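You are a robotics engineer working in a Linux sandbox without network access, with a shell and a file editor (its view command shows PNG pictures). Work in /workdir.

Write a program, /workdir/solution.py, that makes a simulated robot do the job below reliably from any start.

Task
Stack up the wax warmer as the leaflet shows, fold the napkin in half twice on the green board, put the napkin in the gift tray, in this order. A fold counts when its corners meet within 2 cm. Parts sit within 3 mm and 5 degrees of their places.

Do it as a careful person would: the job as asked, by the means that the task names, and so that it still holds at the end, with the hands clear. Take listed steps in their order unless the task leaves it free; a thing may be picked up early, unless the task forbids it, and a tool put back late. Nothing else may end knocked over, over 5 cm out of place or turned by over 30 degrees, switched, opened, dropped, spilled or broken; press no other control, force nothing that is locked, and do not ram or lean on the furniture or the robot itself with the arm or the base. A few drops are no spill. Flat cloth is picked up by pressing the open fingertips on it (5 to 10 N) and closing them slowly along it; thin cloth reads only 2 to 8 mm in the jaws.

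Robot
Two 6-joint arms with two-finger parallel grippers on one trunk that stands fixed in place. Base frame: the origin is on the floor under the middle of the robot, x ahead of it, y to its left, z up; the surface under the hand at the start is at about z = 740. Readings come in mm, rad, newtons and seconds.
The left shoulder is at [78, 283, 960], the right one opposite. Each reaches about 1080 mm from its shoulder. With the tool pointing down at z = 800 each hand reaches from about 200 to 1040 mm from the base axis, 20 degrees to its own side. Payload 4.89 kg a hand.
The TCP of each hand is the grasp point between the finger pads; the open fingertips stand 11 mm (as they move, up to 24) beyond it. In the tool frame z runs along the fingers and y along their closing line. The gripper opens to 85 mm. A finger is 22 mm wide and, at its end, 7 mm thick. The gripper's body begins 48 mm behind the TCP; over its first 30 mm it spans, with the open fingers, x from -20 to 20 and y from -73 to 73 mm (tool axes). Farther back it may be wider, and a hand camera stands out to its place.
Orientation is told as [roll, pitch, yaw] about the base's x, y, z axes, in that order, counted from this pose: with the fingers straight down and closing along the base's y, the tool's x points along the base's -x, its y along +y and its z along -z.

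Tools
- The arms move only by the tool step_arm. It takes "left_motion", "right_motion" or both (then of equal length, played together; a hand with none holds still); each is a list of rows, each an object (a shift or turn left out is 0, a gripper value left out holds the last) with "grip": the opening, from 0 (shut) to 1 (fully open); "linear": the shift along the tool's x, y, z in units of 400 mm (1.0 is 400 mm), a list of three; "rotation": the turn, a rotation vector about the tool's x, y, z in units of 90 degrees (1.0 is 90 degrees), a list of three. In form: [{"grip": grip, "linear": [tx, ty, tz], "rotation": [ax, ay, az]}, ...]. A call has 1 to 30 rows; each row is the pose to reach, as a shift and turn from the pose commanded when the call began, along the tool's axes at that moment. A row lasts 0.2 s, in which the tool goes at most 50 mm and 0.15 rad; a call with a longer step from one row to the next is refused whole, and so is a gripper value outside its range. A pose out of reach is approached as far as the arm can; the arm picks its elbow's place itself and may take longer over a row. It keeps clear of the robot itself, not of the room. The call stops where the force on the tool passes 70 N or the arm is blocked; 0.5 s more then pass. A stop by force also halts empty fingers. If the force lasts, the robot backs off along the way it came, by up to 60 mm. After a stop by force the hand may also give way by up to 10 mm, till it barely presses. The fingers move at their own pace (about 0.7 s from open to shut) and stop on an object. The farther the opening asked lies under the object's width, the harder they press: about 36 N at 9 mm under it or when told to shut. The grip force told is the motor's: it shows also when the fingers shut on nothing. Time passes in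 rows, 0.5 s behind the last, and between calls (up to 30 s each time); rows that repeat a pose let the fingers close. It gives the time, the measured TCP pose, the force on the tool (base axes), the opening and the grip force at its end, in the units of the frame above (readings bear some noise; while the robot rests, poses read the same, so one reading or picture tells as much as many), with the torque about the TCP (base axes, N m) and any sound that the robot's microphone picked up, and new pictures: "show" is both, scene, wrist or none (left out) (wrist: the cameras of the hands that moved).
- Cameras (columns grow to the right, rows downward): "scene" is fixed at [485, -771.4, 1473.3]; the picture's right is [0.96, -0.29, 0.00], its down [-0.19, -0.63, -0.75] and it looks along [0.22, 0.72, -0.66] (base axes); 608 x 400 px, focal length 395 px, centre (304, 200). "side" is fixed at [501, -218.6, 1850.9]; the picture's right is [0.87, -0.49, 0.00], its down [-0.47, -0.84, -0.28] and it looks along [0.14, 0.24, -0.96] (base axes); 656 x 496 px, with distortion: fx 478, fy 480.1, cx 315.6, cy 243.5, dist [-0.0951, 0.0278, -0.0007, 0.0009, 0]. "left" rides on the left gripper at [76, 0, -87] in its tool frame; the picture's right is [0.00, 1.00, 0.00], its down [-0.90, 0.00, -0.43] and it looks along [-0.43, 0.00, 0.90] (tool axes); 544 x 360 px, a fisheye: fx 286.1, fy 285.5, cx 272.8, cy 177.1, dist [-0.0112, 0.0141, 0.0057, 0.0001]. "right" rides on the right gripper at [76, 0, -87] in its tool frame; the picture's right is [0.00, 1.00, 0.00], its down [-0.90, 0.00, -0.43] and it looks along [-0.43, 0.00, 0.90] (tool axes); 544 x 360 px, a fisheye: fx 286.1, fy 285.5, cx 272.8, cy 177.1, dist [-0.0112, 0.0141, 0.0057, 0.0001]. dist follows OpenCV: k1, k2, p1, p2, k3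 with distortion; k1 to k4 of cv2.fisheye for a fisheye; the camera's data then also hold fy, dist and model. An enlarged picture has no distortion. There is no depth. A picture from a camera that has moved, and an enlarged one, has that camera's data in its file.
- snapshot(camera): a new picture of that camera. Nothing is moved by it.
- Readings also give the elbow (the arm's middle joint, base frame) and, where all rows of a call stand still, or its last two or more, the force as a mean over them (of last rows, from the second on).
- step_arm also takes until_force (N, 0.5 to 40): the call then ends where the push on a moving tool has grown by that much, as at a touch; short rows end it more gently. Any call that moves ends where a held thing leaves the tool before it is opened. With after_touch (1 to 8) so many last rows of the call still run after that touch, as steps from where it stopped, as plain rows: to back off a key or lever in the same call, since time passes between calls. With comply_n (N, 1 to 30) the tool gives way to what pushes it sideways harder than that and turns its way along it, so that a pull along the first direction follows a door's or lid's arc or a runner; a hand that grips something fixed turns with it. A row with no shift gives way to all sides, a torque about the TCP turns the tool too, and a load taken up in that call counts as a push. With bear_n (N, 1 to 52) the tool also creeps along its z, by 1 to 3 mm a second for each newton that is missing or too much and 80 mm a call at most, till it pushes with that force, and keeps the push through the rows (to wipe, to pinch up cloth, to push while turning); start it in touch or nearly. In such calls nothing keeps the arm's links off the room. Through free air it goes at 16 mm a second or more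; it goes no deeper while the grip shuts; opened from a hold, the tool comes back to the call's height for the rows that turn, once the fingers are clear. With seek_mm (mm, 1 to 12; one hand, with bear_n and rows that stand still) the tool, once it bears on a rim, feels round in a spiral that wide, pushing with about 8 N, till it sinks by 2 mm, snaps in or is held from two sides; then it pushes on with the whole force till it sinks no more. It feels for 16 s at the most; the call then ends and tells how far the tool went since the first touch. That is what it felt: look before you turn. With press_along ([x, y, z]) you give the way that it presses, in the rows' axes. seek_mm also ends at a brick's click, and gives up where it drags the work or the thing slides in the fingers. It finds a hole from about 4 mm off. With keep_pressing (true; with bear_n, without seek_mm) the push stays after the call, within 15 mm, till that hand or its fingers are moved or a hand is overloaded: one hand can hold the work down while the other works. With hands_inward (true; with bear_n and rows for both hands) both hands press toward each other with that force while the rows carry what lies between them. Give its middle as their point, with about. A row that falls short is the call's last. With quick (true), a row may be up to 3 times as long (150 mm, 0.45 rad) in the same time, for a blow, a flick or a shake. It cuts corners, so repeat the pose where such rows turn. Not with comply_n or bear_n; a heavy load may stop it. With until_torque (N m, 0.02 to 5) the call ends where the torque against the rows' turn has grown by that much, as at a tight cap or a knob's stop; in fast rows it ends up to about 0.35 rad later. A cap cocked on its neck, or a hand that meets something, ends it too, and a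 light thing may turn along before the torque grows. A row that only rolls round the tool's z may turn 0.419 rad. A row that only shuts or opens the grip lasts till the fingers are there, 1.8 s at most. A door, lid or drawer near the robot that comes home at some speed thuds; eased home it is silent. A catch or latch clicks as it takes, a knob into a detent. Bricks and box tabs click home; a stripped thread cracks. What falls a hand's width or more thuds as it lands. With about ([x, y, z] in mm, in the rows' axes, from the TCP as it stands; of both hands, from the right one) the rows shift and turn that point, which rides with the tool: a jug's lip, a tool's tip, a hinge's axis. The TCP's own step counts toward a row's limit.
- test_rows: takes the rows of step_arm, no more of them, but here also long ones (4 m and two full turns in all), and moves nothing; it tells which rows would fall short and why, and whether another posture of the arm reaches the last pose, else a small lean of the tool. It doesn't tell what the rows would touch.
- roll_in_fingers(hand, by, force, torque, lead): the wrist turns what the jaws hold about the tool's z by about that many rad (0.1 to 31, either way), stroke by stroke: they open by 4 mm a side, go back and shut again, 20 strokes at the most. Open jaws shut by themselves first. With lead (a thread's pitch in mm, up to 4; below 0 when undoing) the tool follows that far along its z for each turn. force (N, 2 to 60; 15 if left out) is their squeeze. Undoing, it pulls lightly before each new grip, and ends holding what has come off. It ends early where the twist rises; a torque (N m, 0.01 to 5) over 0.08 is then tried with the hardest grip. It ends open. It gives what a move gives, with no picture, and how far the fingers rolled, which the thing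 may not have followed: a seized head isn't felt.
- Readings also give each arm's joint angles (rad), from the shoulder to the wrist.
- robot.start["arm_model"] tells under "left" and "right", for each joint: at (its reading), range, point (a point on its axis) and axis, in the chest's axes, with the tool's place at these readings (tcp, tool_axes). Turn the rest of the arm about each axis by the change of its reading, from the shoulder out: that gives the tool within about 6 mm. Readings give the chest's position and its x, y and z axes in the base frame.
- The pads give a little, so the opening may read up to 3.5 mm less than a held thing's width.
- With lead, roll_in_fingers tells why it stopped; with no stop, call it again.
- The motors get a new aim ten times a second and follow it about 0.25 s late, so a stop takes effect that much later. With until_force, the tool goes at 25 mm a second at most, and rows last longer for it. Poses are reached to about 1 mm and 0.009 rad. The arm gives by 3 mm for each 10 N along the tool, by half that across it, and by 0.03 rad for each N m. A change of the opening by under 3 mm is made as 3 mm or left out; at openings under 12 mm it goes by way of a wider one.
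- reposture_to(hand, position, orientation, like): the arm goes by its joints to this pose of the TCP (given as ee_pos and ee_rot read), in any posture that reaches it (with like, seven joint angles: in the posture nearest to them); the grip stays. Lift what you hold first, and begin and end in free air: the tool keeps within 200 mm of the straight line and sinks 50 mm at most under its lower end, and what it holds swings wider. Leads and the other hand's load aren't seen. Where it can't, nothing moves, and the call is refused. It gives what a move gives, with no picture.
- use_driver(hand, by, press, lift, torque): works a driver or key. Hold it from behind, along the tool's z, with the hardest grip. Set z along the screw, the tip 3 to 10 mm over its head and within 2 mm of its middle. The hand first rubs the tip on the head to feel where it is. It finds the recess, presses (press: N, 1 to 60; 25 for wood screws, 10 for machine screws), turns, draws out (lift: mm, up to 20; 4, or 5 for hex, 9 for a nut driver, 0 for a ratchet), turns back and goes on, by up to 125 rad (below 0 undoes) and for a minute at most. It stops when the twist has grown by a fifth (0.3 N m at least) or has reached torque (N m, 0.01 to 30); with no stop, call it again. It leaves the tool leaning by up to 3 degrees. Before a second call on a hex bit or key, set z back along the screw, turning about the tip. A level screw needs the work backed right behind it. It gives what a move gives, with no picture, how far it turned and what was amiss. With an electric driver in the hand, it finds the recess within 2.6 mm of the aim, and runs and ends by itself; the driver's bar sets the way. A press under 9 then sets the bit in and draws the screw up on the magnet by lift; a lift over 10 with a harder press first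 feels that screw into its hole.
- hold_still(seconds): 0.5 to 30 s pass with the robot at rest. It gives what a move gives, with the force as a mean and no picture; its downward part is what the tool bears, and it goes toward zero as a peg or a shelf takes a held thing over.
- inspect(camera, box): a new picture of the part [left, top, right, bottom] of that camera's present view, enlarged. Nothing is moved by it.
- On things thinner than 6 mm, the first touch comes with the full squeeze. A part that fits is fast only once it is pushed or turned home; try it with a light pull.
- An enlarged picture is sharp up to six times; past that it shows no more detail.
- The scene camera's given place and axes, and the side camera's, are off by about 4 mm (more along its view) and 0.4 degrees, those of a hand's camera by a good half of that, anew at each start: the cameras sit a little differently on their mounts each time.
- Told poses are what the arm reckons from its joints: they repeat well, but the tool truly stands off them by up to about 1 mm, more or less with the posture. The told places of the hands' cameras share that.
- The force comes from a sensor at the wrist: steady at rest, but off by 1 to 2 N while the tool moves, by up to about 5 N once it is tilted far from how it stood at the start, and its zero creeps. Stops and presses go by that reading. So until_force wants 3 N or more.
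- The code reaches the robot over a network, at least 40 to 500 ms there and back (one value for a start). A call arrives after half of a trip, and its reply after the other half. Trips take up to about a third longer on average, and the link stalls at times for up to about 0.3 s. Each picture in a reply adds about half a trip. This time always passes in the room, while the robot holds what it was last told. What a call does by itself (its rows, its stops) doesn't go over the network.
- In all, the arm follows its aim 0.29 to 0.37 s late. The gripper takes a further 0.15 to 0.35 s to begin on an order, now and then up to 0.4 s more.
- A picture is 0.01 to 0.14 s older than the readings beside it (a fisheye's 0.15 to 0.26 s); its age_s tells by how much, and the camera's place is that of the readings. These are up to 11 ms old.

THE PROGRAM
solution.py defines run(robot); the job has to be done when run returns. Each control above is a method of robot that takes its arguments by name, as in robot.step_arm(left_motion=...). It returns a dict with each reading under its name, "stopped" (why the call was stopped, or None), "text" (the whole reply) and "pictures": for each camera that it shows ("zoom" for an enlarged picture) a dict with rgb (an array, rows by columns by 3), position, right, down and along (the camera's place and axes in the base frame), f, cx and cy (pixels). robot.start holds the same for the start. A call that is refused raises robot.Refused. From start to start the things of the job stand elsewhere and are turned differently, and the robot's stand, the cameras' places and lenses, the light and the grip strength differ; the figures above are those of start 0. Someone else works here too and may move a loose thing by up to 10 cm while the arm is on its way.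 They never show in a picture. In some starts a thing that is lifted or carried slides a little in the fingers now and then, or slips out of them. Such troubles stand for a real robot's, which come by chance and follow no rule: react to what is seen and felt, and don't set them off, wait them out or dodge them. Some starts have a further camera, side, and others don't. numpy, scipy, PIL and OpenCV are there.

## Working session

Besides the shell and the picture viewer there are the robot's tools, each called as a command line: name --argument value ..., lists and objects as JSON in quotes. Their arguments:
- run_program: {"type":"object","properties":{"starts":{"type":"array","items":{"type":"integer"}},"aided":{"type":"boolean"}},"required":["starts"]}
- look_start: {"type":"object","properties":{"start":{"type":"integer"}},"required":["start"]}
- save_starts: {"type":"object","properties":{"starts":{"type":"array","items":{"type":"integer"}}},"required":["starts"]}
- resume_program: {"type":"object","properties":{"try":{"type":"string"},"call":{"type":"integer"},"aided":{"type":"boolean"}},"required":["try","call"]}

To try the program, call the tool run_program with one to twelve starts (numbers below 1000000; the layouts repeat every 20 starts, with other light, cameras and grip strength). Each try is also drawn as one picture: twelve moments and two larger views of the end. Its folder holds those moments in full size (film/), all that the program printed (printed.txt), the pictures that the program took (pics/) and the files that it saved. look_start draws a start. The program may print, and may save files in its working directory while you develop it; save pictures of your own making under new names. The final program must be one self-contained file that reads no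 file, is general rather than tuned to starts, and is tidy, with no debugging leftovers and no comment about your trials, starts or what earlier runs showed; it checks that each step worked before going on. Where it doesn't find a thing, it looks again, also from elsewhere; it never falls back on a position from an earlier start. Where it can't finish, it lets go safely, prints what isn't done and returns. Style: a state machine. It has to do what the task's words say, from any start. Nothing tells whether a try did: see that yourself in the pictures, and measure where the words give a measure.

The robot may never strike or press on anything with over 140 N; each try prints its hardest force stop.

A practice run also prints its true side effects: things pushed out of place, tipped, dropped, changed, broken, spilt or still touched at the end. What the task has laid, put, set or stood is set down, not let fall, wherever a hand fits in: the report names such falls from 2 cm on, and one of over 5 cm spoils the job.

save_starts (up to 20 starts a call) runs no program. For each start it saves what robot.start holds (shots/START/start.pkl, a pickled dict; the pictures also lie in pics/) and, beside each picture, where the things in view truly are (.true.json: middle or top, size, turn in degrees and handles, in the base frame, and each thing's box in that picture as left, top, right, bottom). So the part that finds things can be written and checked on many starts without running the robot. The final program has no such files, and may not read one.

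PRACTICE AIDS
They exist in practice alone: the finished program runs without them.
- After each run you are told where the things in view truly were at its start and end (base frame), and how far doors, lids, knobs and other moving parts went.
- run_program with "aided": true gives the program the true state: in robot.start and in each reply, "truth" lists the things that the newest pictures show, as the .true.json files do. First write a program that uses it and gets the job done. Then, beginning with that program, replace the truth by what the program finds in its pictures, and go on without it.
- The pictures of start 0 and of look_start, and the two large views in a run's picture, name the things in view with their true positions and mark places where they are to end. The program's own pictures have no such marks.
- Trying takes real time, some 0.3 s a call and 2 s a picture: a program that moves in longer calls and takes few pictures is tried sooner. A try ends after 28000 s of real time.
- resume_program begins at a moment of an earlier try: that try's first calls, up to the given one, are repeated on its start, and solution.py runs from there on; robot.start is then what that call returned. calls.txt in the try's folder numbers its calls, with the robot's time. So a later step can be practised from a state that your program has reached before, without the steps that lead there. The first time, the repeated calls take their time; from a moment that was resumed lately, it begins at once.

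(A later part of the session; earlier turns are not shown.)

```bash
cd /workdir; cat src_ctx8/a_base.py src_ctx8/b_view.py src_ctx8/c_parts.py
```

```text
"""Stack the wax warmer, fold the napkin twice on the board and lay it in the gift tray.

Lengths are in mm, angles in degrees, and places in the robot's base frame.
"""
import itertools
import math
from collections import Counter
from dataclasses import dataclass

import cv2
import numpy as np
from scipy.ndimage import maximum_filter1d
from scipy.optimize import least_squares
from scipy.spatial.transform import Rotation

STEPS = ['stack the wax warmer', 'fold the napkin twice', 'put the napkin in the gift tray']

AHEAD, LEFT, UP = np.eye(3)
HANDS = ('left', 'right')
SIDE = {'left': 1, 'right': -1}
SHOULDER = {hand: np.array([60., 420. * SIDE[hand], 960.]) for hand in HANDS}   # where the upper arm swings
TABLE = 740.0                     # nominal height; the true one is felt
WIDE = 85.0                       # full opening of a gripper


@dataclass(frozen=True)
class Part:
    """A round part of the warmer. Heights count from its underside."""
    name: str
    radius: float
    height: float
    seat: float                   # its underside over the table, once it is stacked
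    width: float                  # where the jaws take it
    hold: float                   # height of the fingertips in that grasp
    rims: tuple                   # edges that show from above as (radius, height), plainest first
    skirts: tuple                 # edges that show only on the camera's side
    face: tuple                   # band that shows its colour: inner radius, outer radius
    colour: tuple                 # against the table, see View.colours


FOOT = Part('foot', 46, 20, 0, 92, 0, ((46, 19), (29.5, 19)), (), (0, 42), (.31, -.23, -.95))
CUP = Part('tealight cup', 21.5, 18, 9, 43, 12, ((21.5, 18),), ((21.25, 0),), (0, 19), (.32, -1.08, -1.0))
TEALIGHT = Part('tealight', 19, 32, 13, 38, 16, ((19, 24),), ((19, 1),), (4, 16), (-.02, .02, .27))
SLEEVE = Part('sleeve', 29, 70, 14, 58, 42, ((29, 69), (25, 69)), ((29, 1),), (24, 28), (-.31, .06, -.5))
COLLAR = Part('collar', 29, 19, 77, 58, 9, ((29, 18), (25, 18)), ((29, 6.5),), (22, 28), (.35, -.30, -.7))
DISH = Part('dish', 29, 20, 89, 58, 10, ((29, 19), (26, 20)), ((29, 6),), (0, 27), (0, .03, .14))
TART = Part('wax tart', 17, 16, 101, 34, 9, ((16.6, 15),), ((14, 0),), (0, 14), (.45, .21, -.05))
DOME = Part('dome', 32, 41, 102, 17.5, 26, ((31.75, 8.5), (9, 38)), ((31.75, 0),), (0, 27), (-.44, .08, -.47))
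STACK = (FOOT, CUP, TEALIGHT, SLEEVE, COLLAR, DISH, TART, DOME)
PLAINEST_FIRST = (FOOT, DOME, SLEEVE, TART, CUP, COLLAR, TEALIGHT, DISH)

NAPKIN_COLOUR = (.13, .29, -.15)
BOARD_COLOUR = (-.27, -.15, -.58)
TRAY_COLOUR = (.17, -.29, -.07)


class GiveUp(Exception):
    """The job cannot be carried on."""


# ---------------------------------------------------------------- geometry

def length(v):
    return float(np.linalg.norm(v))


def unit(v):
    return np.asarray(v, float) / length(v)


def at(xy, z):
    return np.array([xy[0], xy[1], z], float)


def apart(a, b):
    """Distance as seen from above."""
    return math.hypot(a[0] - b[0], a[1] - b[1])


def resample(points, marks, count):
    """So many points on a line through others, evenly spaced by the marks of these."""
    return np.array([np.interp(np.linspace(0, marks[-1], count), marks, column) for column in np.transpose(points)]).T


def turn(axis, degrees):
    return Rotation.from_rotvec(unit(axis) * math.radians(degrees)).as_matrix()


def tool_axes(roll_pitch_yaw):
    return Rotation.from_euler('xyz', roll_pitch_yaw).as_matrix() @ np.diag([-1., 1., -1.])


def down(yaw=0., lean=0.):
    """Tool axes with the fingers down; with lean they point that much forward."""
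    return tool_axes(np.radians([0, -lean, yaw]))


def heading(direction):
    return math.degrees(math.atan2(direction[1], direction[0]))


def tip_length(gap):
    """How far the fingertips stand beyond the TCP."""
    return float(np.interp(gap, [0, 17, 33, 42, 58, 70, 85], [24, 24, 23, 22, 19.5, 16.5, 11]))


def closing(opening):
    """Openings, row by row, with which the jaws shut slowly on cloth."""
    return [*np.arange(opening - 4, 11, -4), 6, 0, 0, 0]


def tips_at(point, axes, gap=0.):
    """The TCP that has the fingertips over a point, their lowest edge at its height."""
    edge = 11 * abs(axes[2, 0]) + (7 + gap / 2) * abs(axes[2, 1])
    return point - axes[:, 2] * tip_length(gap) + UP * edge


def in_reach(hand, point, axes):
    """Whether upper arm and forearm span the way to the wrist, with some to spare."""
    wrist = point - axes[:, 2] * 242 - SHOULDER[hand]
    bearing = math.atan2(wrist[1], wrist[0]) + math.asin(SIDE[hand] * 134 / max(134, length(wrist[:2])))
    across = np.array([-math.sin(bearing), math.cos(bearing), 0])
    return length(wrist - across * (wrist @ across) - 100 * unit(np.cross(axes[:, 2], across))) < 803


def leaned_to_reach(hand, point, axes):
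    """The axes, with the fingers leaning away from the shoulder as far as it takes to get there."""
    hinge = np.cross(point - SHOULDER[hand], UP)
    choices = [turn(hinge, lean) @ axes for lean in range(0, 45, 5)]
    return next((choice for choice in choices if in_reach(hand, point, choice)), choices[-1])


def hand_points(gap):
    """Outermost points of fingers, links and camera, in the tool's axes."""
    tip, half = tip_length(gap), gap / 2
    outline = [(11, half, tip), (11, half + 7, tip), (0, half + 7, tip), (11, half + 12, tip - 20),
               (13, half + 20, tip - 36), (15, half + 28, -25), (20, 73, -48), (20, 30, -48)]
    points = [(i * x, j * y, z) for x, y, z in outline for i in (-1, 1) for j in (-1, 1)]
    return np.array(points + list(itertools.product((45, 70, 98), (-24, 0, 24), (-66,))))


def clearance(points, obstacles):
    """Least distance of points from upright cylinders, each given as (place, radius, top)."""
    return min((np.maximum(np.linalg.norm((points - place)[:, :2], axis=1) - radius, points[:, 2] - top).min()
                for place, radius, top in obstacles), default=math.inf)


def lift_needed(points, obstacles):
    """For each set of points, how far it has to rise to pass well clear of such cylinders."""
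    return np.max([np.where(np.linalg.norm((points - place)[..., :2], axis=-1) < radius + 12,
                            top + 12 - points[..., 2], 0).max(-1) for place, radius, top in obstacles], axis=0)


# ---------------------------------------------------------------- pictures

class Camera:
    """What is learnt about a hand's camera while the job runs."""

    def __init__(self):
        self.mount = np.zeros(6)
        self.table_colour = np.zeros(3)

    def learn_table(self, views, patch):
        """Take the colour of the bare table from points that mostly lie on it."""
        self.table_colour = np.zeros(3)
        seen = np.vstack([colours[shows] for colours, shows in (view.colours(patch) for view in views)])
        if not len(seen):
            raise GiveUp('the table does not show in the pictures')
        guess = np.median(seen[seen[:, 2] >= np.percentile(seen[:, 2], 40)], axis=0)
        for _ in range(4):
            guess = np.average(seen, axis=0, weights=likeness(seen, guess, (.06, .06, .3)) + 1e-9)
        self.table_colour = guess


class View:
    """A picture from a hand's camera, with the pose of that hand."""

    def __init__(self, picture, tcp, tool, gap, camera):
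        self.picture, self.tcp, self.tool, self.gap, self.camera = picture, tcp, tool, gap, camera
        self.focal = np.array([picture['f'], picture.get('fy', picture['f'])])
        self.middle = np.array([picture['cx'], picture['cy']])
        self.fisheye = picture['dist'] if picture.get('model') == 'fisheye' else None
        self.remount(camera.mount)
        self.free = self._beside_fingers()
        self._slopes = {}

    def remount(self, mount):
        """Correct the camera's told place by a shift and a turn in the tool's axes."""
        told = np.array([self.picture[key] for key in ('right', 'down', 'along')]).T
        self.eye = np.array(self.picture['position']) + self.tool @ mount[:3]
        self.axes = Rotation.from_rotvec(self.tool @ mount[3:]).as_matrix() @ told

    def project(self, points):
        d = (np.asarray(points) - self.eye) @ self.axes
        if self.fisheye is None:
            return self.middle + self.focal * d[..., :2] / np.maximum(d[..., 2:], 1e-3)
        r = np.hypot(d[..., 0], d[..., 1]) + 1e-9
        angle = np.arctan2(r, d[..., 2])
        bend = np.polyval([*self.fisheye[3::-1], 1], np.minimum(angle, 1.4) ** 2)
        return self.middle + self.focal * d[..., :2] * (angle * bend / r)[..., None]

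    def _beside_fingers(self):
        free = np.ones(self.picture['rgb'].shape[:2], np.uint8)
        tip, half = tip_length(self.gap), self.gap / 2
        pad = [(13, half - 2, tip + 2), (13, half + 9, tip + 2), (13, half - 2, tip - 38), (14, half + 18, tip - 36)]
        links = [(16, half, tip - 36), (17, half + 24, tip - 36), (21, 8, -48), (21, 75, -48)]
        for side, piece in itertools.product((-1, 1), (pad, links)):
            corners = np.array([(s * x, side * y, z) for x, y, z in piece for s in (-1, 1)])
            pixels = np.clip(self.project(self.tcp + corners @ self.tool.T), -9999, 9999)
            cv2.fillConvexPoly(free, cv2.convexHull(pixels.astype(np.int32)), 0)
        free[:2] = free[-2:] = free[:, :2] = free[:, -2:] = 0
        return free

    @staticmethod
    def sample(image, pixels):
        grid = pixels.reshape(-1, pixels.shape[-2], 2).astype(np.float32)
        values = cv2.remap(image, grid, None, cv2.INTER_LINEAR)
        return values.reshape(pixels.shape[:-1] + image.shape[2:])

    def colours(self, points):
        """Colours against the table's (log of red/green, blue/green, brightness), and which points show."""
        pixels = self.project(points)
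        red, green, blue = np.moveaxis(np.log(self.sample(self.picture['rgb'], pixels) + np.float32(8)), -1, 0)
        colours = np.stack([red - green, blue - green, (red + green + blue) / 3], -1)
        return colours - np.float32(self.camera.table_colour), self.sample(self.free, pixels) > 0

    def edges(self, points, tangents, blur):
        """How plainly (0 to 1) an edge runs along each tangent, and which points show."""
        if blur not in self._slopes:
            smooth = cv2.GaussianBlur(np.log(self.picture['rgb'].astype(np.float32) + 20), (0, 0), blur)
            self._slopes[blur] = [cv2.Sobel(smooth, -1, i, 1 - i, scale=blur / 8) for i in (1, 0)]
        pixels = self.project(points)
        t = self.project(points + tangents * .5) - pixels
        t /= np.linalg.norm(t, axis=-1, keepdims=True) + 1e-9
        du, dv = (self.sample(slope, pixels) for slope in self._slopes[blur])
        across = np.linalg.norm(du * t[..., 1:] - dv * t[..., :1], axis=-1)
        along = np.linalg.norm(du * t[..., :1] + dv * t[..., 1:], axis=-1)
        strength = np.maximum(across - along, 0)
        shows = self.sample(self.free, pixels) > 0
        return shows * strength / (strength + .03), shows


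def plane(centre, half_x, half_y, step):
    """A level grid of points round a centre."""
    x, y = (np.arange(-half, half + 1e-6, step) for half in (half_x, half_y))
    return centre + x[:, None, None] * AHEAD + y[:, None] * LEFT


def likeness(colours, wanted, spread=(.15, .2, .45)):
    return np.exp(-.5 * (((colours - wanted) / spread) ** 2).sum(-1)).astype(np.float32)


# ---------------------------------------------------------------- finding the warmer's parts

ROUND = np.linspace(0, 2 * np.pi, 120, endpoint=False)
SPOKES = np.c_[np.cos(ROUND), np.sin(ROUND), 0 * ROUND]
TANGENTS = np.cross(UP, SPOKES)


def part_scores(views, part, grid, step):
    """For each place of a grid, how well the views show the part's rim and colour standing there."""
    radius, height = part.rims[0]
    reach = int(radius / step) + 4
    x, y = np.mgrid[-reach:reach + 1, -reach:reach + 1] * step
    r, angle = np.hypot(x, y), np.arctan2(y, x)
    rim = np.exp(-.5 * ((r - radius) / 1.6) ** 2)
    arcs = [rim * np.maximum(np.cos(angle - middle) - .8, 0) for middle in ROUND[::15]]
    face = (r >= part.face[0]) & (r <= part.face[1])

    def mean(image, weights, factor=1.):
        return cv2.filter2D(image.astype(np.float32), -1, (weights * factor / weights.sum()).astype(np.float32))

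    total, count = 0., .4
    for view in views:
        colours, shows = view.colours(grid + UP * height)
        smooth = cv2.GaussianBlur(colours, (0, 0), .8)
        dy, dx = (cv2.Sobel(smooth, -1, i, 1 - i, scale=1 / (8 * step)) for i in (1, 0))
        power = (dx * dx + dy * dy).sum(-1) + .01 ** 2
        straight, oblique = (dx * dx - dy * dy).sum(-1) / power, (2 * dx * dy).sum(-1) / power
        pieces = [mean(straight, arc, np.cos(2 * angle)) + mean(oblique, arc, np.sin(2 * angle)) for arc in arcs]
        outline = np.sort(pieces, axis=0)[:4].mean(0)
        colour = np.abs(mean(likeness(colours, part.colour), face)) ** .7
        slant = np.linalg.norm((grid - view.eye)[..., :2], axis=-1) / (view.eye[2] - TABLE)
        weight = (mean(shows, rim) > .9) / (1 + slant ** 4)
        total = total + weight * np.maximum(outline, 0) * colour
        count = count + weight
    return total / count


def find_parts(views, wanted, known, centre, half, lifts=(0,), least=.15):
    """Places of the wanted parts in a square or so much above it, none of them inside a known part."""
    step = 2.
    grids = np.array([plane(centre + UP * lift, half, half, step) for lift in lifts])
    found = {}
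    for part in (p for p in PLAINEST_FIRST if p in wanted):
        scores = np.array([part_scores(views, part, grid, step) for grid in grids])
        for other, place in {**known, **found}.items():
            beside = np.linalg.norm((grids - place)[..., :2], axis=-1)
            scores[(beside < other.radius + part.radius - 8) & (grids[..., 2] < place[2] + other.height / 3)] = 0
        best = np.unravel_index(scores.argmax(), scores.shape)
        if scores[best] > least:
            found[part] = grids[best]
    return found


def fit_part(view, part, guess, span=6., rise=0., near_half=False):
    """The place near a guess where a part's edges lie best on the picture's, and how well (0 to 1).

    With rise, the height is free by that much, too. near_half is for a part with others on it.
    """
    facing = SPOKES @ (view.eye - guess)
    edges = [(ring, facing > (-10 if near_half else -np.inf)) for ring in part.rims]
    edges += [(ring, facing > ring[0]) for ring in part.skirts]
    points = np.vstack([SPOKES[seen] * radius + UP * height for (radius, height), seen in edges])
    tangents = np.vstack([TANGENTS[seen] for _, seen in edges])
    scale = view.focal[0] / length(guess + UP * part.height - view.eye)
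    fine = np.linspace(-1, 1, 5) if rise else np.zeros(1)
    stages = ((span, .75, np.arange(-rise, rise + 1e-6, 1.5), round(max(1.2, scale * .6), 1)),
              (1., .25, fine * 1.2, 1.2), (.21, .07, fine * .3, 1.2))
    place = guess
    for reach, step, lifts, blur in stages:
        offsets = np.arange(-reach, reach + 1e-6, step)
        places = place + np.array(list(itertools.product(offsets, offsets, lifts)))
        strength, shows = view.edges(places[:, None] + points, tangents, blur)
        best = strength.sum(1).argmax()
        place = places[best]
    return place, float(strength[best].sum() / max(shows[best].sum(), len(points) / 3))


def solve_mount(views, foot):
    """The camera's true seat on the hand and the foot's place, from views of the foot from all round."""
    seen = [(fit_part(v, FOOT, foot, 9, 9)[0] - v.eye) @ v.axes for v in views]

    def misses(x):
        for view in views:
            view.remount(x[:6])
        off = [(v.eye + v.axes @ d - at(x[6:], foot[2])) / (.1, .1, .4) for v, d in zip(views, seen)]
        return np.r_[np.ravel(off), x[:3] / 2, x[3:6] / .004]

    result = least_squares(misses, np.r_[np.zeros(6), foot[:2]])
    return result.x[:6], at(result.x[6:], foot[2]), float(np.abs(result.fun[:-6]).max())
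```

```bash
cd /workdir; cat src_ctx8/d_flat.py src_ctx8/e_rig.py src/f_job.py
```

```text
# ---------------------------------------------------------------- finding board, napkin and tray

class Outline:
    """A flat, roughly rectangular thing. Its axes are the ones nearest to ahead and left."""

    def __init__(self, points):
        self.points = points
        angle = cv2.minAreaRect(points[:, :2].astype(np.float32))[2]
        self.yaw = (angle + 45) % 90 - 45
        self.ahead, self.left = (turn(UP, self.yaw) @ axis for axis in (AHEAD, LEFT))
        spans = points @ np.array([self.ahead, self.left]).T
        self.size = np.ptp(spans, axis=0)
        middle = spans.min(0) + self.size / 2
        self.centre = self.ahead * middle[0] + self.left * middle[1] + UP * points[0, 2]

    def corner(self, ahead, left):
        return self.points[(self.points @ (self.ahead * ahead + self.left * left)).argmax()]

    def edge(self, start, direction, lanes=(0,)):
        """How far the outline lies from a point along a direction: the mean over lanes to its sides."""
        along, aside = (self.points - start) @ direction, (self.points - start) @ np.cross(UP, direction)
        off = [np.abs(aside - lane) for lane in lanes]
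        return float(np.mean([along[d <= max(2, d.min())].max() for d in off]))

    def overhang(self, inner):
        """How far another outline sticks out over this one's rectangle."""
        spans = np.abs((inner.points - self.centre) @ np.array([self.ahead, self.left]).T)
        return float((spans - self.size / 2).max())


class FlatMap:
    """Views laid over each other as seen from above, each spot sorted by its colour."""
    KINDS = {'pale': (0, 0, 0), 'napkin': NAPKIN_COLOUR, 'board': BOARD_COLOUR, 'tray': TRAY_COLOUR}

    def __init__(self, views, centre, half, step=1.):
        self.grid, self.step = plane(centre, half, half, step), step
        seen = [view.colours(self.grid) for view in views]
        count = sum(shows.astype(np.float32) for _, shows in seen)
        colours = sum(colours * shows[..., None] for colours, shows in seen) / np.maximum(count, 1)[..., None]
        self.colours = cv2.GaussianBlur(colours, (0, 0), 1)
        scores = np.array([likeness(self.colours, colour, (.12, .12, .6)) for colour in self.KINDS.values()])
        known = (count > 0) & (scores.max(0) > .02)
        pale = (scores.argmax(0) == 0).astype(np.uint8)
        scores[0] *= cv2.morphologyEx(pale, cv2.MORPH_OPEN, self.brush(4))     # two colours blur into a pale seam
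        self.kind = np.where(known, scores.argmax(0), -1)

    def brush(self, width):
        return np.ones((int(width / self.step) | 1,) * 2, np.uint8)

    def mask(self, kind):
        return (self.kind == list(self.KINDS).index(kind)).astype(np.uint8)

    def outline(self, *kinds, least=90.):
        """The largest patch of these kinds, with stripes bridged, if it is no smaller than least squared."""
        mask = cv2.morphologyEx(sum(self.mask(kind) for kind in kinds), cv2.MORPH_OPEN, self.brush(5))
        mask = cv2.morphologyEx(mask, cv2.MORPH_CLOSE, self.brush(17))
        rim = max(cv2.findContours(mask, cv2.RETR_EXTERNAL, cv2.CHAIN_APPROX_NONE)[0], key=cv2.contourArea,
                  default=None)
        if rim is None or cv2.contourArea(rim) * self.step ** 2 < least ** 2:
            return None
        return Outline(self.grid[rim[:, 0, 1], rim[:, 0, 0]])

    def onto_stripe(self, point, across):
        """The point, shifted across onto the napkin's stripe if one runs close by."""
        offsets = self.grid[self.mask('napkin') == 0] - point
        near = (np.abs(offsets @ across) < 22) & (np.abs(offsets @ np.cross(UP, across)) < 4)
        if near.sum() * self.step ** 2 < 20:
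            return point
        return point + across * np.median(offsets[near] @ across)


# ---------------------------------------------------------------- the robot

class Rig:
    """Moves and pictures in the base frame. A pose is (TCP, tool axes, opening or None to keep it)."""

    def __init__(self, robot):
        self.robot = robot
        self.readings = dict(robot.start)
        self.cameras = {hand: Camera() for hand in HANDS}
        self.wide = {}                # the last whole picture of each hand's camera

    def call(self, tool, **arguments):
        reply = getattr(self.robot, tool)(**arguments)
        self.readings.update(reply)
        return reply

    def tcp(self, hand):
        return np.array(self.readings[hand + '_ee_pos'], float)

    def axes(self, hand):
        return tool_axes(self.readings[hand + '_ee_rot'])

    def gap(self, hand):
        return self.readings[hand + '_finger_gap']

    def push(self, hand):
        return self.readings[hand + '_wrist_force'][2]

    def row(self, hand, tcp, axes, gap):
        now = self.axes(hand)
        row = {'linear': (now.T @ (tcp - self.tcp(hand)) / 400).tolist(),
               'rotation': (Rotation.from_matrix(now.T @ axes).as_rotvec() / (math.pi / 2)).tolist()}
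        if gap is not None:
            row['grip'] = float(np.clip(gap / WIDE, 0, 1))
        return row

    def follow(self, ways, **options):
        """Run each hand through its poses. Tells why they did not get to the end, or None."""
        for first in range(0, len(next(iter(ways.values()))), 30):
            pieces = {hand: way[first:first + 30] for hand, way in ways.items()}
            rows = {hand + '_motion': [self.row(hand, *pose) for pose in piece] for hand, piece in pieces.items()}
            stopped = self.call('step_arm', **rows, **options)['stopped']
            if stopped:
                return stopped
            if any(length(self.tcp(hand) - piece[-1][0]) > 8 for hand, piece in pieces.items()):
                return 'a hand fell short of its goal'
        return None

    def move(self, goals, step=40., dwell=0, **options):
        """Take each hand straight to its pose. Tells why they did not get there, or None."""
        turns = {hand: Rotation.from_matrix(axes @ self.axes(hand).T).as_rotvec()
                 for hand, (_, axes, _) in goals.items()}
        count = max(1, *(math.ceil(max(length(goals[hand][0] - self.tcp(hand)) / step, length(turns[hand]) / .12))
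                         for hand in goals))
        shares = [min(1, i / count) for i in range(1, count + dwell + 1)]
        return self.follow({hand: [(self.tcp(hand) + (tcp - self.tcp(hand)) * share,
                                    Rotation.from_rotvec(turns[hand] * share).as_matrix() @ self.axes(hand), gap)
                                   for share in shares] for hand, (tcp, _, gap) in goals.items()}, **options)

    def go(self, goals, **options):
        """A move through free air, which has to get there."""
        if self.move(goals, **options):
            trouble = self.move(goals, **options)
            if trouble:
                raise GiveUp(trouble)

    def shift(self, hands, offset, **options):
        return self.move({hand: (self.tcp(hand) + offset, self.axes(hand), None) for hand in hands}, **options)

    def travel(self, goals, level):
        """Rise to a level, cross over and come down to the poses."""
        low = [hand for hand in goals if self.tcp(hand)[2] < level - 5]
        if low:
            self.go({hand: (at(self.tcp(hand), level), self.axes(hand), None) for hand in low}, step=30)
        self.go({hand: (at(tcp, max(tcp[2], level)), axes, gap) for hand, (tcp, axes, gap) in goals.items()})
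        if any(tcp[2] < level - 1 for tcp, _, _ in goals.values()):
            self.go(goals, step=25)

    def grip(self, hands, gap, rows=5):
        self.call('step_arm', **{hand + '_motion': [{'grip': float(np.clip(gap / WIDE, 0, 1))}] * rows
                                 for hand in hands})

    def settle(self):
        self.call('hold_still', seconds=.5)

    def view(self, hand, picture):
        return View(picture, self.tcp(hand), self.axes(hand), self.gap(hand), self.cameras[hand])

    def look(self, hand):
        self.settle()
        self.wide[hand] = self.view(hand, self.call('snapshot', camera=hand)['pictures'][hand])
        return self.wide[hand]

    def zoom(self, hand, point, radius):
        """An enlarged picture of the surroundings of a point."""
        self.settle()
        wide, lens = self.wide[hand], self.wide[hand].picture
        point = wide.tcp + wide.tool @ self.axes(hand).T @ (point - self.tcp(hand))
        middle, half = wide.project(point), lens['f'] * radius / length(point - wide.eye)
        size = lens['rgb'].shape[1::-1]
        box = np.r_[np.clip(middle - half, 0, np.subtract(size, 40)), np.clip(middle + half, 40, size)]
        return self.view(hand, self.call('inspect', camera=hand, box=[int(x) for x in box])['pictures']['zoom'])

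    def feel(self, hand, depth):
        """Sink until something is touched. Gives the height of the shut fingertips there, or None."""
        touched = self.shift([hand], -UP * depth, step=5, until_force=4)
        self.settle()
        return self.tcp(hand)[2] - tip_length(0) if touched else None


# ---------------------------------------------------------------- the job

class Job:
    """The state machine: each state does one step, checks it and gives the next state.

    The left hand stacks and does the exact looking; both fold; the right one takes the napkin to the tray.
    """
    MOST_VISITS = 16
    DETOURS = ((0, 0), (45, 60), (-45, -60), (45, -60), (-45, 60))          # of a repeated look
    NUDGES = ((0, 0), (0, 0), (0, 0), (1.5, 0), (-1.5, 0))                  # after landing on a rim
    STROKES = (((-38, 130), (-8, 130)), ((-11, 22), (-11, 0)), ((-11, 50), (-11, 10)))   # from where the folds meet

    def __init__(self, robot):
        self.rig = Rig(robot)
        self.visits = Counter()
        self.attempt = 0
        self.done = []                # steps of the task that are finished
        self.table = TABLE
        self.foot = None
        self.stack = {FOOT: np.zeros(3)}   # stacked parts, each with its place from the foot's
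        self.loose = {}               # places of the others
        self.hover_axes = None
        self.held = None              # place of the held part in the tool's axes
        self.landings = 0
        self.seated = self.has_slid = self.smoothed = False
        self.home = None              # where the held part was taken from
        self.slipped_at = None
        self.board = self.napkin = self.shape = self.flat = self.tray = self.spread = None
        self.facing = 0               # heading in which the second fold faces

    def run(self):
        state = self.find_foot
        while state:
            key = (state.__name__, len(self.stack), len(self.done))
            self.attempt = self.visits[key]
            if self.attempt == self.MOST_VISITS:
                raise GiveUp('no success in the step "%s"' % state.__name__.replace('_', ' '))
            self.visits[key] += 1
            state = state()

    @property
    def part(self):
        """The part whose turn it is."""
        return STACK[len(self.stack)]

    @property
    def perched(self):
        """Whether that part stands on something other than the table."""
        return self.loose[self.part][2] > self.table + 7

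    @property
    def safe_level(self):
        """A height of the TCP at which an empty hand passes over the whole warmer."""
        return self.table + 195

    @property
    def detour(self):
        return at(self.DETOURS[self.attempt % len(self.DETOURS)], 0)

    def parked(self, hand):
        return {hand: (np.array([480, 440 * SIDE[hand], self.table + 270]), down(), WIDE)}

    def look_from(self, hand, point, lean=0.):
        """A picture from high over the table; it does no harm if the hand stops a little short."""
        if self.rig.tcp(hand)[2] < self.safe_level - 5:
            self.rig.shift([hand], UP * (self.safe_level - self.rig.tcp(hand)[2]), step=30)
        self.rig.move({hand: (point, leaned_to_reach(hand, point, down(0, lean)), None)})
        return self.rig.look(hand)

    # ------------------------------------------------------------ finding the parts

    def views_of_parts(self):
        spots = ((600, 520, -10), (600, 360, -10), (600, 200, -10), (810, 200, 0), (810, 360, 0), (810, 520, 0))
        return [self.look_from('left', at((x, y), self.table + 250) + self.detour, lean) for x, y, lean in spots]

    def find_foot(self):
        self.rig.travel({**self.parked('left'), **self.parked('right')}, self.safe_level)
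        views, middle = self.views_of_parts(), at((730, 370), self.table)
        self.rig.cameras['left'].learn_table(views, plane(middle, 180, 180, 6))
        self.foot = find_parts(views, [FOOT], {}, middle, 340).get(FOOT)
        return self.find_foot if self.foot is None else self.calibrate

    def over_foot(self, height, yaw=0., gap=WIDE):
        tcp = self.foot + UP * height
        return {'left': (tcp, leaned_to_reach('left', tcp, down(yaw)), gap)}

    def calibrate(self):
        """Feel the table's height in the foot's recess, and learn how the camera sits on the hand."""
        rig = self.rig
        rig.travel(self.over_foot(125), self.safe_level)
        self.foot, quality = fit_part(rig.look('left'), FOOT, self.foot, 12)
        if quality < .5:
            return self.find_foot
        rig.go(self.over_foot(75, gap=0), step=15, dwell=3)
        floor = rig.feel('left', 65)
        views = []
        rig.go(self.over_foot(120, gap=None))
        rig.grip(['left'], WIDE)
        for height, yaw in ((120, 0), (120, -80), (120, 80), (200, 0)):
            rig.go(self.over_foot(height, yaw))
            views.append(rig.zoom('left', self.foot + UP * 10, 66))
        if floor is None or fit_part(views[0], FOOT, self.foot, 9, 9)[1] < .5:
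            return self.find_foot
        self.table = floor - CUP.seat
        mount, self.foot, misfit = solve_mount(views, at(self.foot, self.table))
        if misfit > 10:
            return self.calibrate
        rig.cameras['left'].mount = mount
        return self.survey

    def find_stack(self, views):
        top = list(self.stack)[-1]
        place = find_parts(views, [top], {}, self.foot + UP * top.seat, 140).get(top)
        if place is not None:
            self.foot = at(place, self.table)

    def survey(self):
        views, wanted = self.views_of_parts(), STACK[len(self.stack):]
        self.find_stack(views)
        self.loose = find_parts(views, wanted, {FOOT: self.foot}, at((730, 340), self.table), 370)
        if self.slipped_at is not None:
            return self.find_fallen
        enough = len(self.loose) == len(wanted) or (self.attempt and self.part in self.loose)
        return self.aim if enough else self.survey

    def find_fallen(self):
        """A part that slipped out may have come to rest on something else."""
        part, spot = self.part, at(self.slipped_at, self.table)
        views = [self.look_from('left', spot + offset + self.detour / 2 + UP * 215)
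                 for offset in ((-30, 0, 0), (60, 0, 0), (20, 70, 0), (20, -70, 0))]
        lifts = np.arange(0, self.slipped_at[2] - self.table + 1, 5)
        beside = {other: place for other, place in self.loose.items() if other is not part}
        place = find_parts(views, [part], {FOOT: self.foot, **beside}, spot, 130, lifts, .1).get(part)
        if place is None and part not in self.loose:
            return self.find_fallen
        self.loose[part] = self.loose[part] if place is None else place
        return self.aim

    # ------------------------------------------------------------ stacking

    def obstacles(self, with_stack=True):
        """All that stands around the part whose turn it is."""
        places = {part: place for part, place in self.loose.items() if part is not self.part}
        if with_stack:
            places.update({part: self.foot + offset for part, offset in self.stack.items()})
        return [(place, part.radius, place[2] + part.height) for part, place in places.items()]

    def grasp_pose(self):
        """The grasp with the most room round the hand, as upright and as straight as will do."""
        part, place = self.part, self.loose[self.part]
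        opening, obstacles = part.width + 22, self.obstacles(apart(place, self.foot) > 10)
        choices = []
        for yaw, lean in itertools.product(range(-90, 91, 10), range(0, 36, 5)):
            axes = down(yaw, lean)
            tcp = tips_at(place + UP * part.hold, axes, part.width)
            ends = ((tcp, axes), (at(tcp, self.safe_level), axes), (at(self.foot, self.safe_level), down(0, lean)))
            if all(in_reach('left', *end) for end in ends):
                room = min(clearance(tcp + hand_points(opening) @ axes.T, obstacles), 12)
                choices.append((room - .04 * abs(yaw) - .3 * lean, tcp, axes, opening, lean))
        if not choices:
            raise GiveUp('the %s is out of reach' % part.name)
        _, tcp, axes, opening, lean = max(choices, key=lambda choice: choice[0])
        self.hover_axes = down(0, lean)
        return tcp, axes, opening

    def aim(self):
        """Look at the part from close above."""
        rig, part, place = self.rig, self.part, self.loose[self.part]
        tcp, axes, _ = self.grasp_pose()
        rig.travel({'left': (at(tcp, place[2] + part.rims[0][1] + 85), axes, WIDE)}, self.safe_level)
        view = rig.zoom('left', place + UP * part.height / 2, part.radius + 30)
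        seen, quality = fit_part(view, part, place, 12, 0 if place[2] == self.table else 4.5)
        if quality < (.3 if self.perched else .45):
            return self.survey
        self.loose[part] = seen
        return self.aim if apart(seen, place) > 9 else self.grasp

    def grasp(self):
        """Come down gently, see that the part is still between the fingers, and take it."""
        rig, part, place, perched = self.rig, self.part, self.loose[self.part], self.perched
        tcp, axes, opening = self.grasp_pose()
        above = {'left': (at(tcp, rig.tcp('left')[2]), axes, opening)}
        if np.trace(axes.T @ rig.axes('left')) < 2.9:
            rig.travel(above, self.safe_level)
        rig.go(above, dwell=2)
        if rig.move({'left': (tcp, axes, None)}, step=10, until_force=5):
            if not perched or rig.tcp('left')[2] > tcp[2] + part.rims[0][1] - part.hold:
                return self.survey
            rig.shift(['left'], UP * 3)
        seen, quality = fit_part(rig.look('left'), part, place, 5)
        if not perched and (quality < .4 or apart(seen, place) > 4):
            return self.survey
        rig.grip(['left'], part.width - 12)
        if not self.holding():
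            rig.grip(['left'], opening)
            return self.survey
        self.held = rig.axes('left').T @ (place - rig.tcp('left')) * (1, 0, 1)
        self.landings, self.slipped_at = 0, None
        if perched:
            return self.set_aside
        self.home = place
        return self.carry

    def holding(self):
        return abs(self.rig.gap('left') - self.part.width) < 4

    def lost_part(self):
        self.slipped_at, self.held = self.held_place(), None
        self.rig.grip(['left'], self.part.width + 12)
        return self.survey

    def hold_at(self, underside, axes):
        return {'left': (underside - axes @ self.held, axes, None)}

    def held_place(self):
        return self.rig.tcp('left') + self.rig.axes('left') @ self.held

    def over_stack(self):
        """Where the held part's underside is when it hovers over the part that is to bear it."""
        bearer = [part for part in self.stack if part.radius > self.part.radius - 4][-1]
        top = max(part.seat + part.height for part in self.stack)
        return at(self.foot + self.stack[bearer] / 2, self.table + top + 8)

    def carrying_way(self, end, end_axes):
        """Poses that bring the held part to a place: low, and round other things rather than over them."""
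        start, axes, obstacles = self.held_place(), self.rig.axes('left'), self.obstacles()
        twist = Rotation.from_matrix(end_axes @ axes.T).as_rotvec()
        shares = np.linspace(0, 1, 61)

        def turned(share):
            return Rotation.from_rotvec(share * twist).as_matrix() @ axes

        hand, rim = hand_points(self.part.width) - self.held, SPOKES[::8] * self.part.radius
        load = np.array([np.vstack([hand @ turned(share).T, rim]) for share in shares])

        def way_by(corner):
            legs = np.cumsum([0, apart(start, corner) + 1e-6, apart(corner, end) + 1e-6])
            way = resample([at(point, self.table + 15) for point in (start, corner, end)], legs, len(shares))
            lift = lift_needed(way[:, None] + load, obstacles)
            return legs[2] * (1 + 4 * np.mean(lift > 0)), way + UP * maximum_filter1d(lift, 3)[:, None]

        known = np.array([start, end, *(place for place, _, _ in obstacles)])
        corners = [(start + end) / 2, *itertools.product(*np.linspace(known.min(0), known.max(0), 9).T[:2])]
        way = min(map(way_by, corners), key=lambda choice: choice[0])[1]
        way[:, 2] = np.maximum(way[:, 2], (start[2] + 15) * (np.linalg.norm((way - start)[:, :2], axis=1) < 40))
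        way = np.c_[np.vstack([start, way, end]), np.r_[0, shares, 1]]
        steps = np.diff(way, axis=0)
        rows = np.cumsum([0, *np.maximum(np.linalg.norm(steps[:, :3], axis=1) / 16, steps[:, 3] * length(twist) / .1)])
        return [(point[:3] - turned(point[3]) @ self.held, turned(point[3]), None)
                for point in resample(way, rows, math.ceil(rows[-1]) + 1)[1:]]

    def carry(self):
        trouble = self.rig.follow({'left': self.carrying_way(self.over_stack(), self.hover_axes)})
        if not self.holding():
            return self.lost_part()
        return self.carry if trouble else self.align

    def put_back(self):
        """Stand the held part where it was taken from. Tells whether it stayed in the fingers till then."""
        rig = self.rig
        rig.follow({'left': self.carrying_way(self.home + UP * 25, rig.axes('left'))})
        if not self.holding():
            return False
        rig.shift(['left'], UP * (self.table - 12 - self.held_place()[2]), step=5, until_force=4)
        self.loose[self.part], self.held = at(self.held_place(), self.table), None
        rig.grip(['left'], self.part.width + 16)
        return True

    def set_aside(self):
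        """A part that may sit askew in the fingers is stood on the table and taken anew."""
        return self.aim if self.put_back() else self.lost_part()

    def align(self):
        """See the held part and the foot in one picture, and bring the one over the other."""
        rig, part = self.rig, self.part
        view = rig.zoom('left', self.held_place() + UP * (part.rims[0][1] / 2 - 20), 72)
        if not self.holding():
            return self.lost_part()
        foot, quality = fit_part(view, FOOT, self.foot, 9, near_half=True)
        if quality < .55:
            self.find_stack([self.look_from('left', self.foot + offset + UP * 260)
                             for offset in (AHEAD * -60, LEFT * 70, LEFT * -70, AHEAD * 70)])
            return self.carry
        self.foot = foot
        free, free_quality = fit_part(view, part, self.held_place(), 7.5, 7.5)
        kept = self.held_place() + view.tool[:, 1] * ((free - self.held_place()) @ view.tool[:, 1])
        self.has_slid = free_quality > fit_part(view, part, kept, 0)[1] + .1
        self.held = view.tool.T @ ((free if self.has_slid else kept) - view.tcp)
        rig.go(self.hold_at(self.over_stack() + at(self.NUDGES[self.landings], 0), self.hover_axes), dwell=2)
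        return self.lower

    def lower(self):
        """Set the part down; the height at which it touches tells whether it is home."""
        rig, part, hover = self.rig, self.part, self.held_place()
        seat = self.table + part.seat
        rig.move(self.hold_at(at(hover, seat - 10), self.hover_axes), step=5, until_force=4)
        rig.settle()
        if not self.holding():
            return self.lost_part()
        high = self.held_place()[2] - seat
        self.seated = abs(high) < 2.8
        self.landings += 1
        wedged = part is DOME and self.landings >= 3 and 0 < high < 9.5 and not self.has_slid
        if high >= 2.8 and not wedged:                # the dome binds in the fingers and drops home once let go
            rig.move(self.hold_at(hover, self.hover_axes), step=10)
            return self.align if self.landings < len(self.NUDGES) else self.set_aside
        rig.grip(['left'], part.width + 12)
        self.held = None
        rig.shift(['left'], UP * (part.height + 15), step=15)
        return self.check

    def see_on_stack(self, part, rise):
        """A part's place from the foot's, or None if it does not show on the stack."""
        seat = self.foot + UP * part.seat
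        self.rig.go(self.over_foot(part.seat + part.rims[0][1] + 85), step=25)
        view = self.rig.zoom('left', seat - UP * part.seat / 4, 72)
        foot, foot_quality = fit_part(view, FOOT, self.foot, 9, near_half=True)
        place, quality = fit_part(view, part, foot + UP * part.seat, 6, rise)
        if min(foot_quality, quality + .1) < .55:
            return None
        self.foot = foot
        return place - foot

    def check(self):
        part = self.part
        offset = self.see_on_stack(part, 0 if self.seated else 7.5)
        if offset is None:
            return self.survey
        if length(offset[:2]) > 2.2 + .3 * self.attempt or offset[2] > part.seat + 2.8:
            self.loose[part] = self.foot + offset
            return self.grasp
        self.stack[part] = offset
        del self.loose[part]
        if len(self.stack) < len(STACK):
            return self.aim if self.part in self.loose else self.survey
        self.done.append(STEPS[0])
        return self.find_board
```

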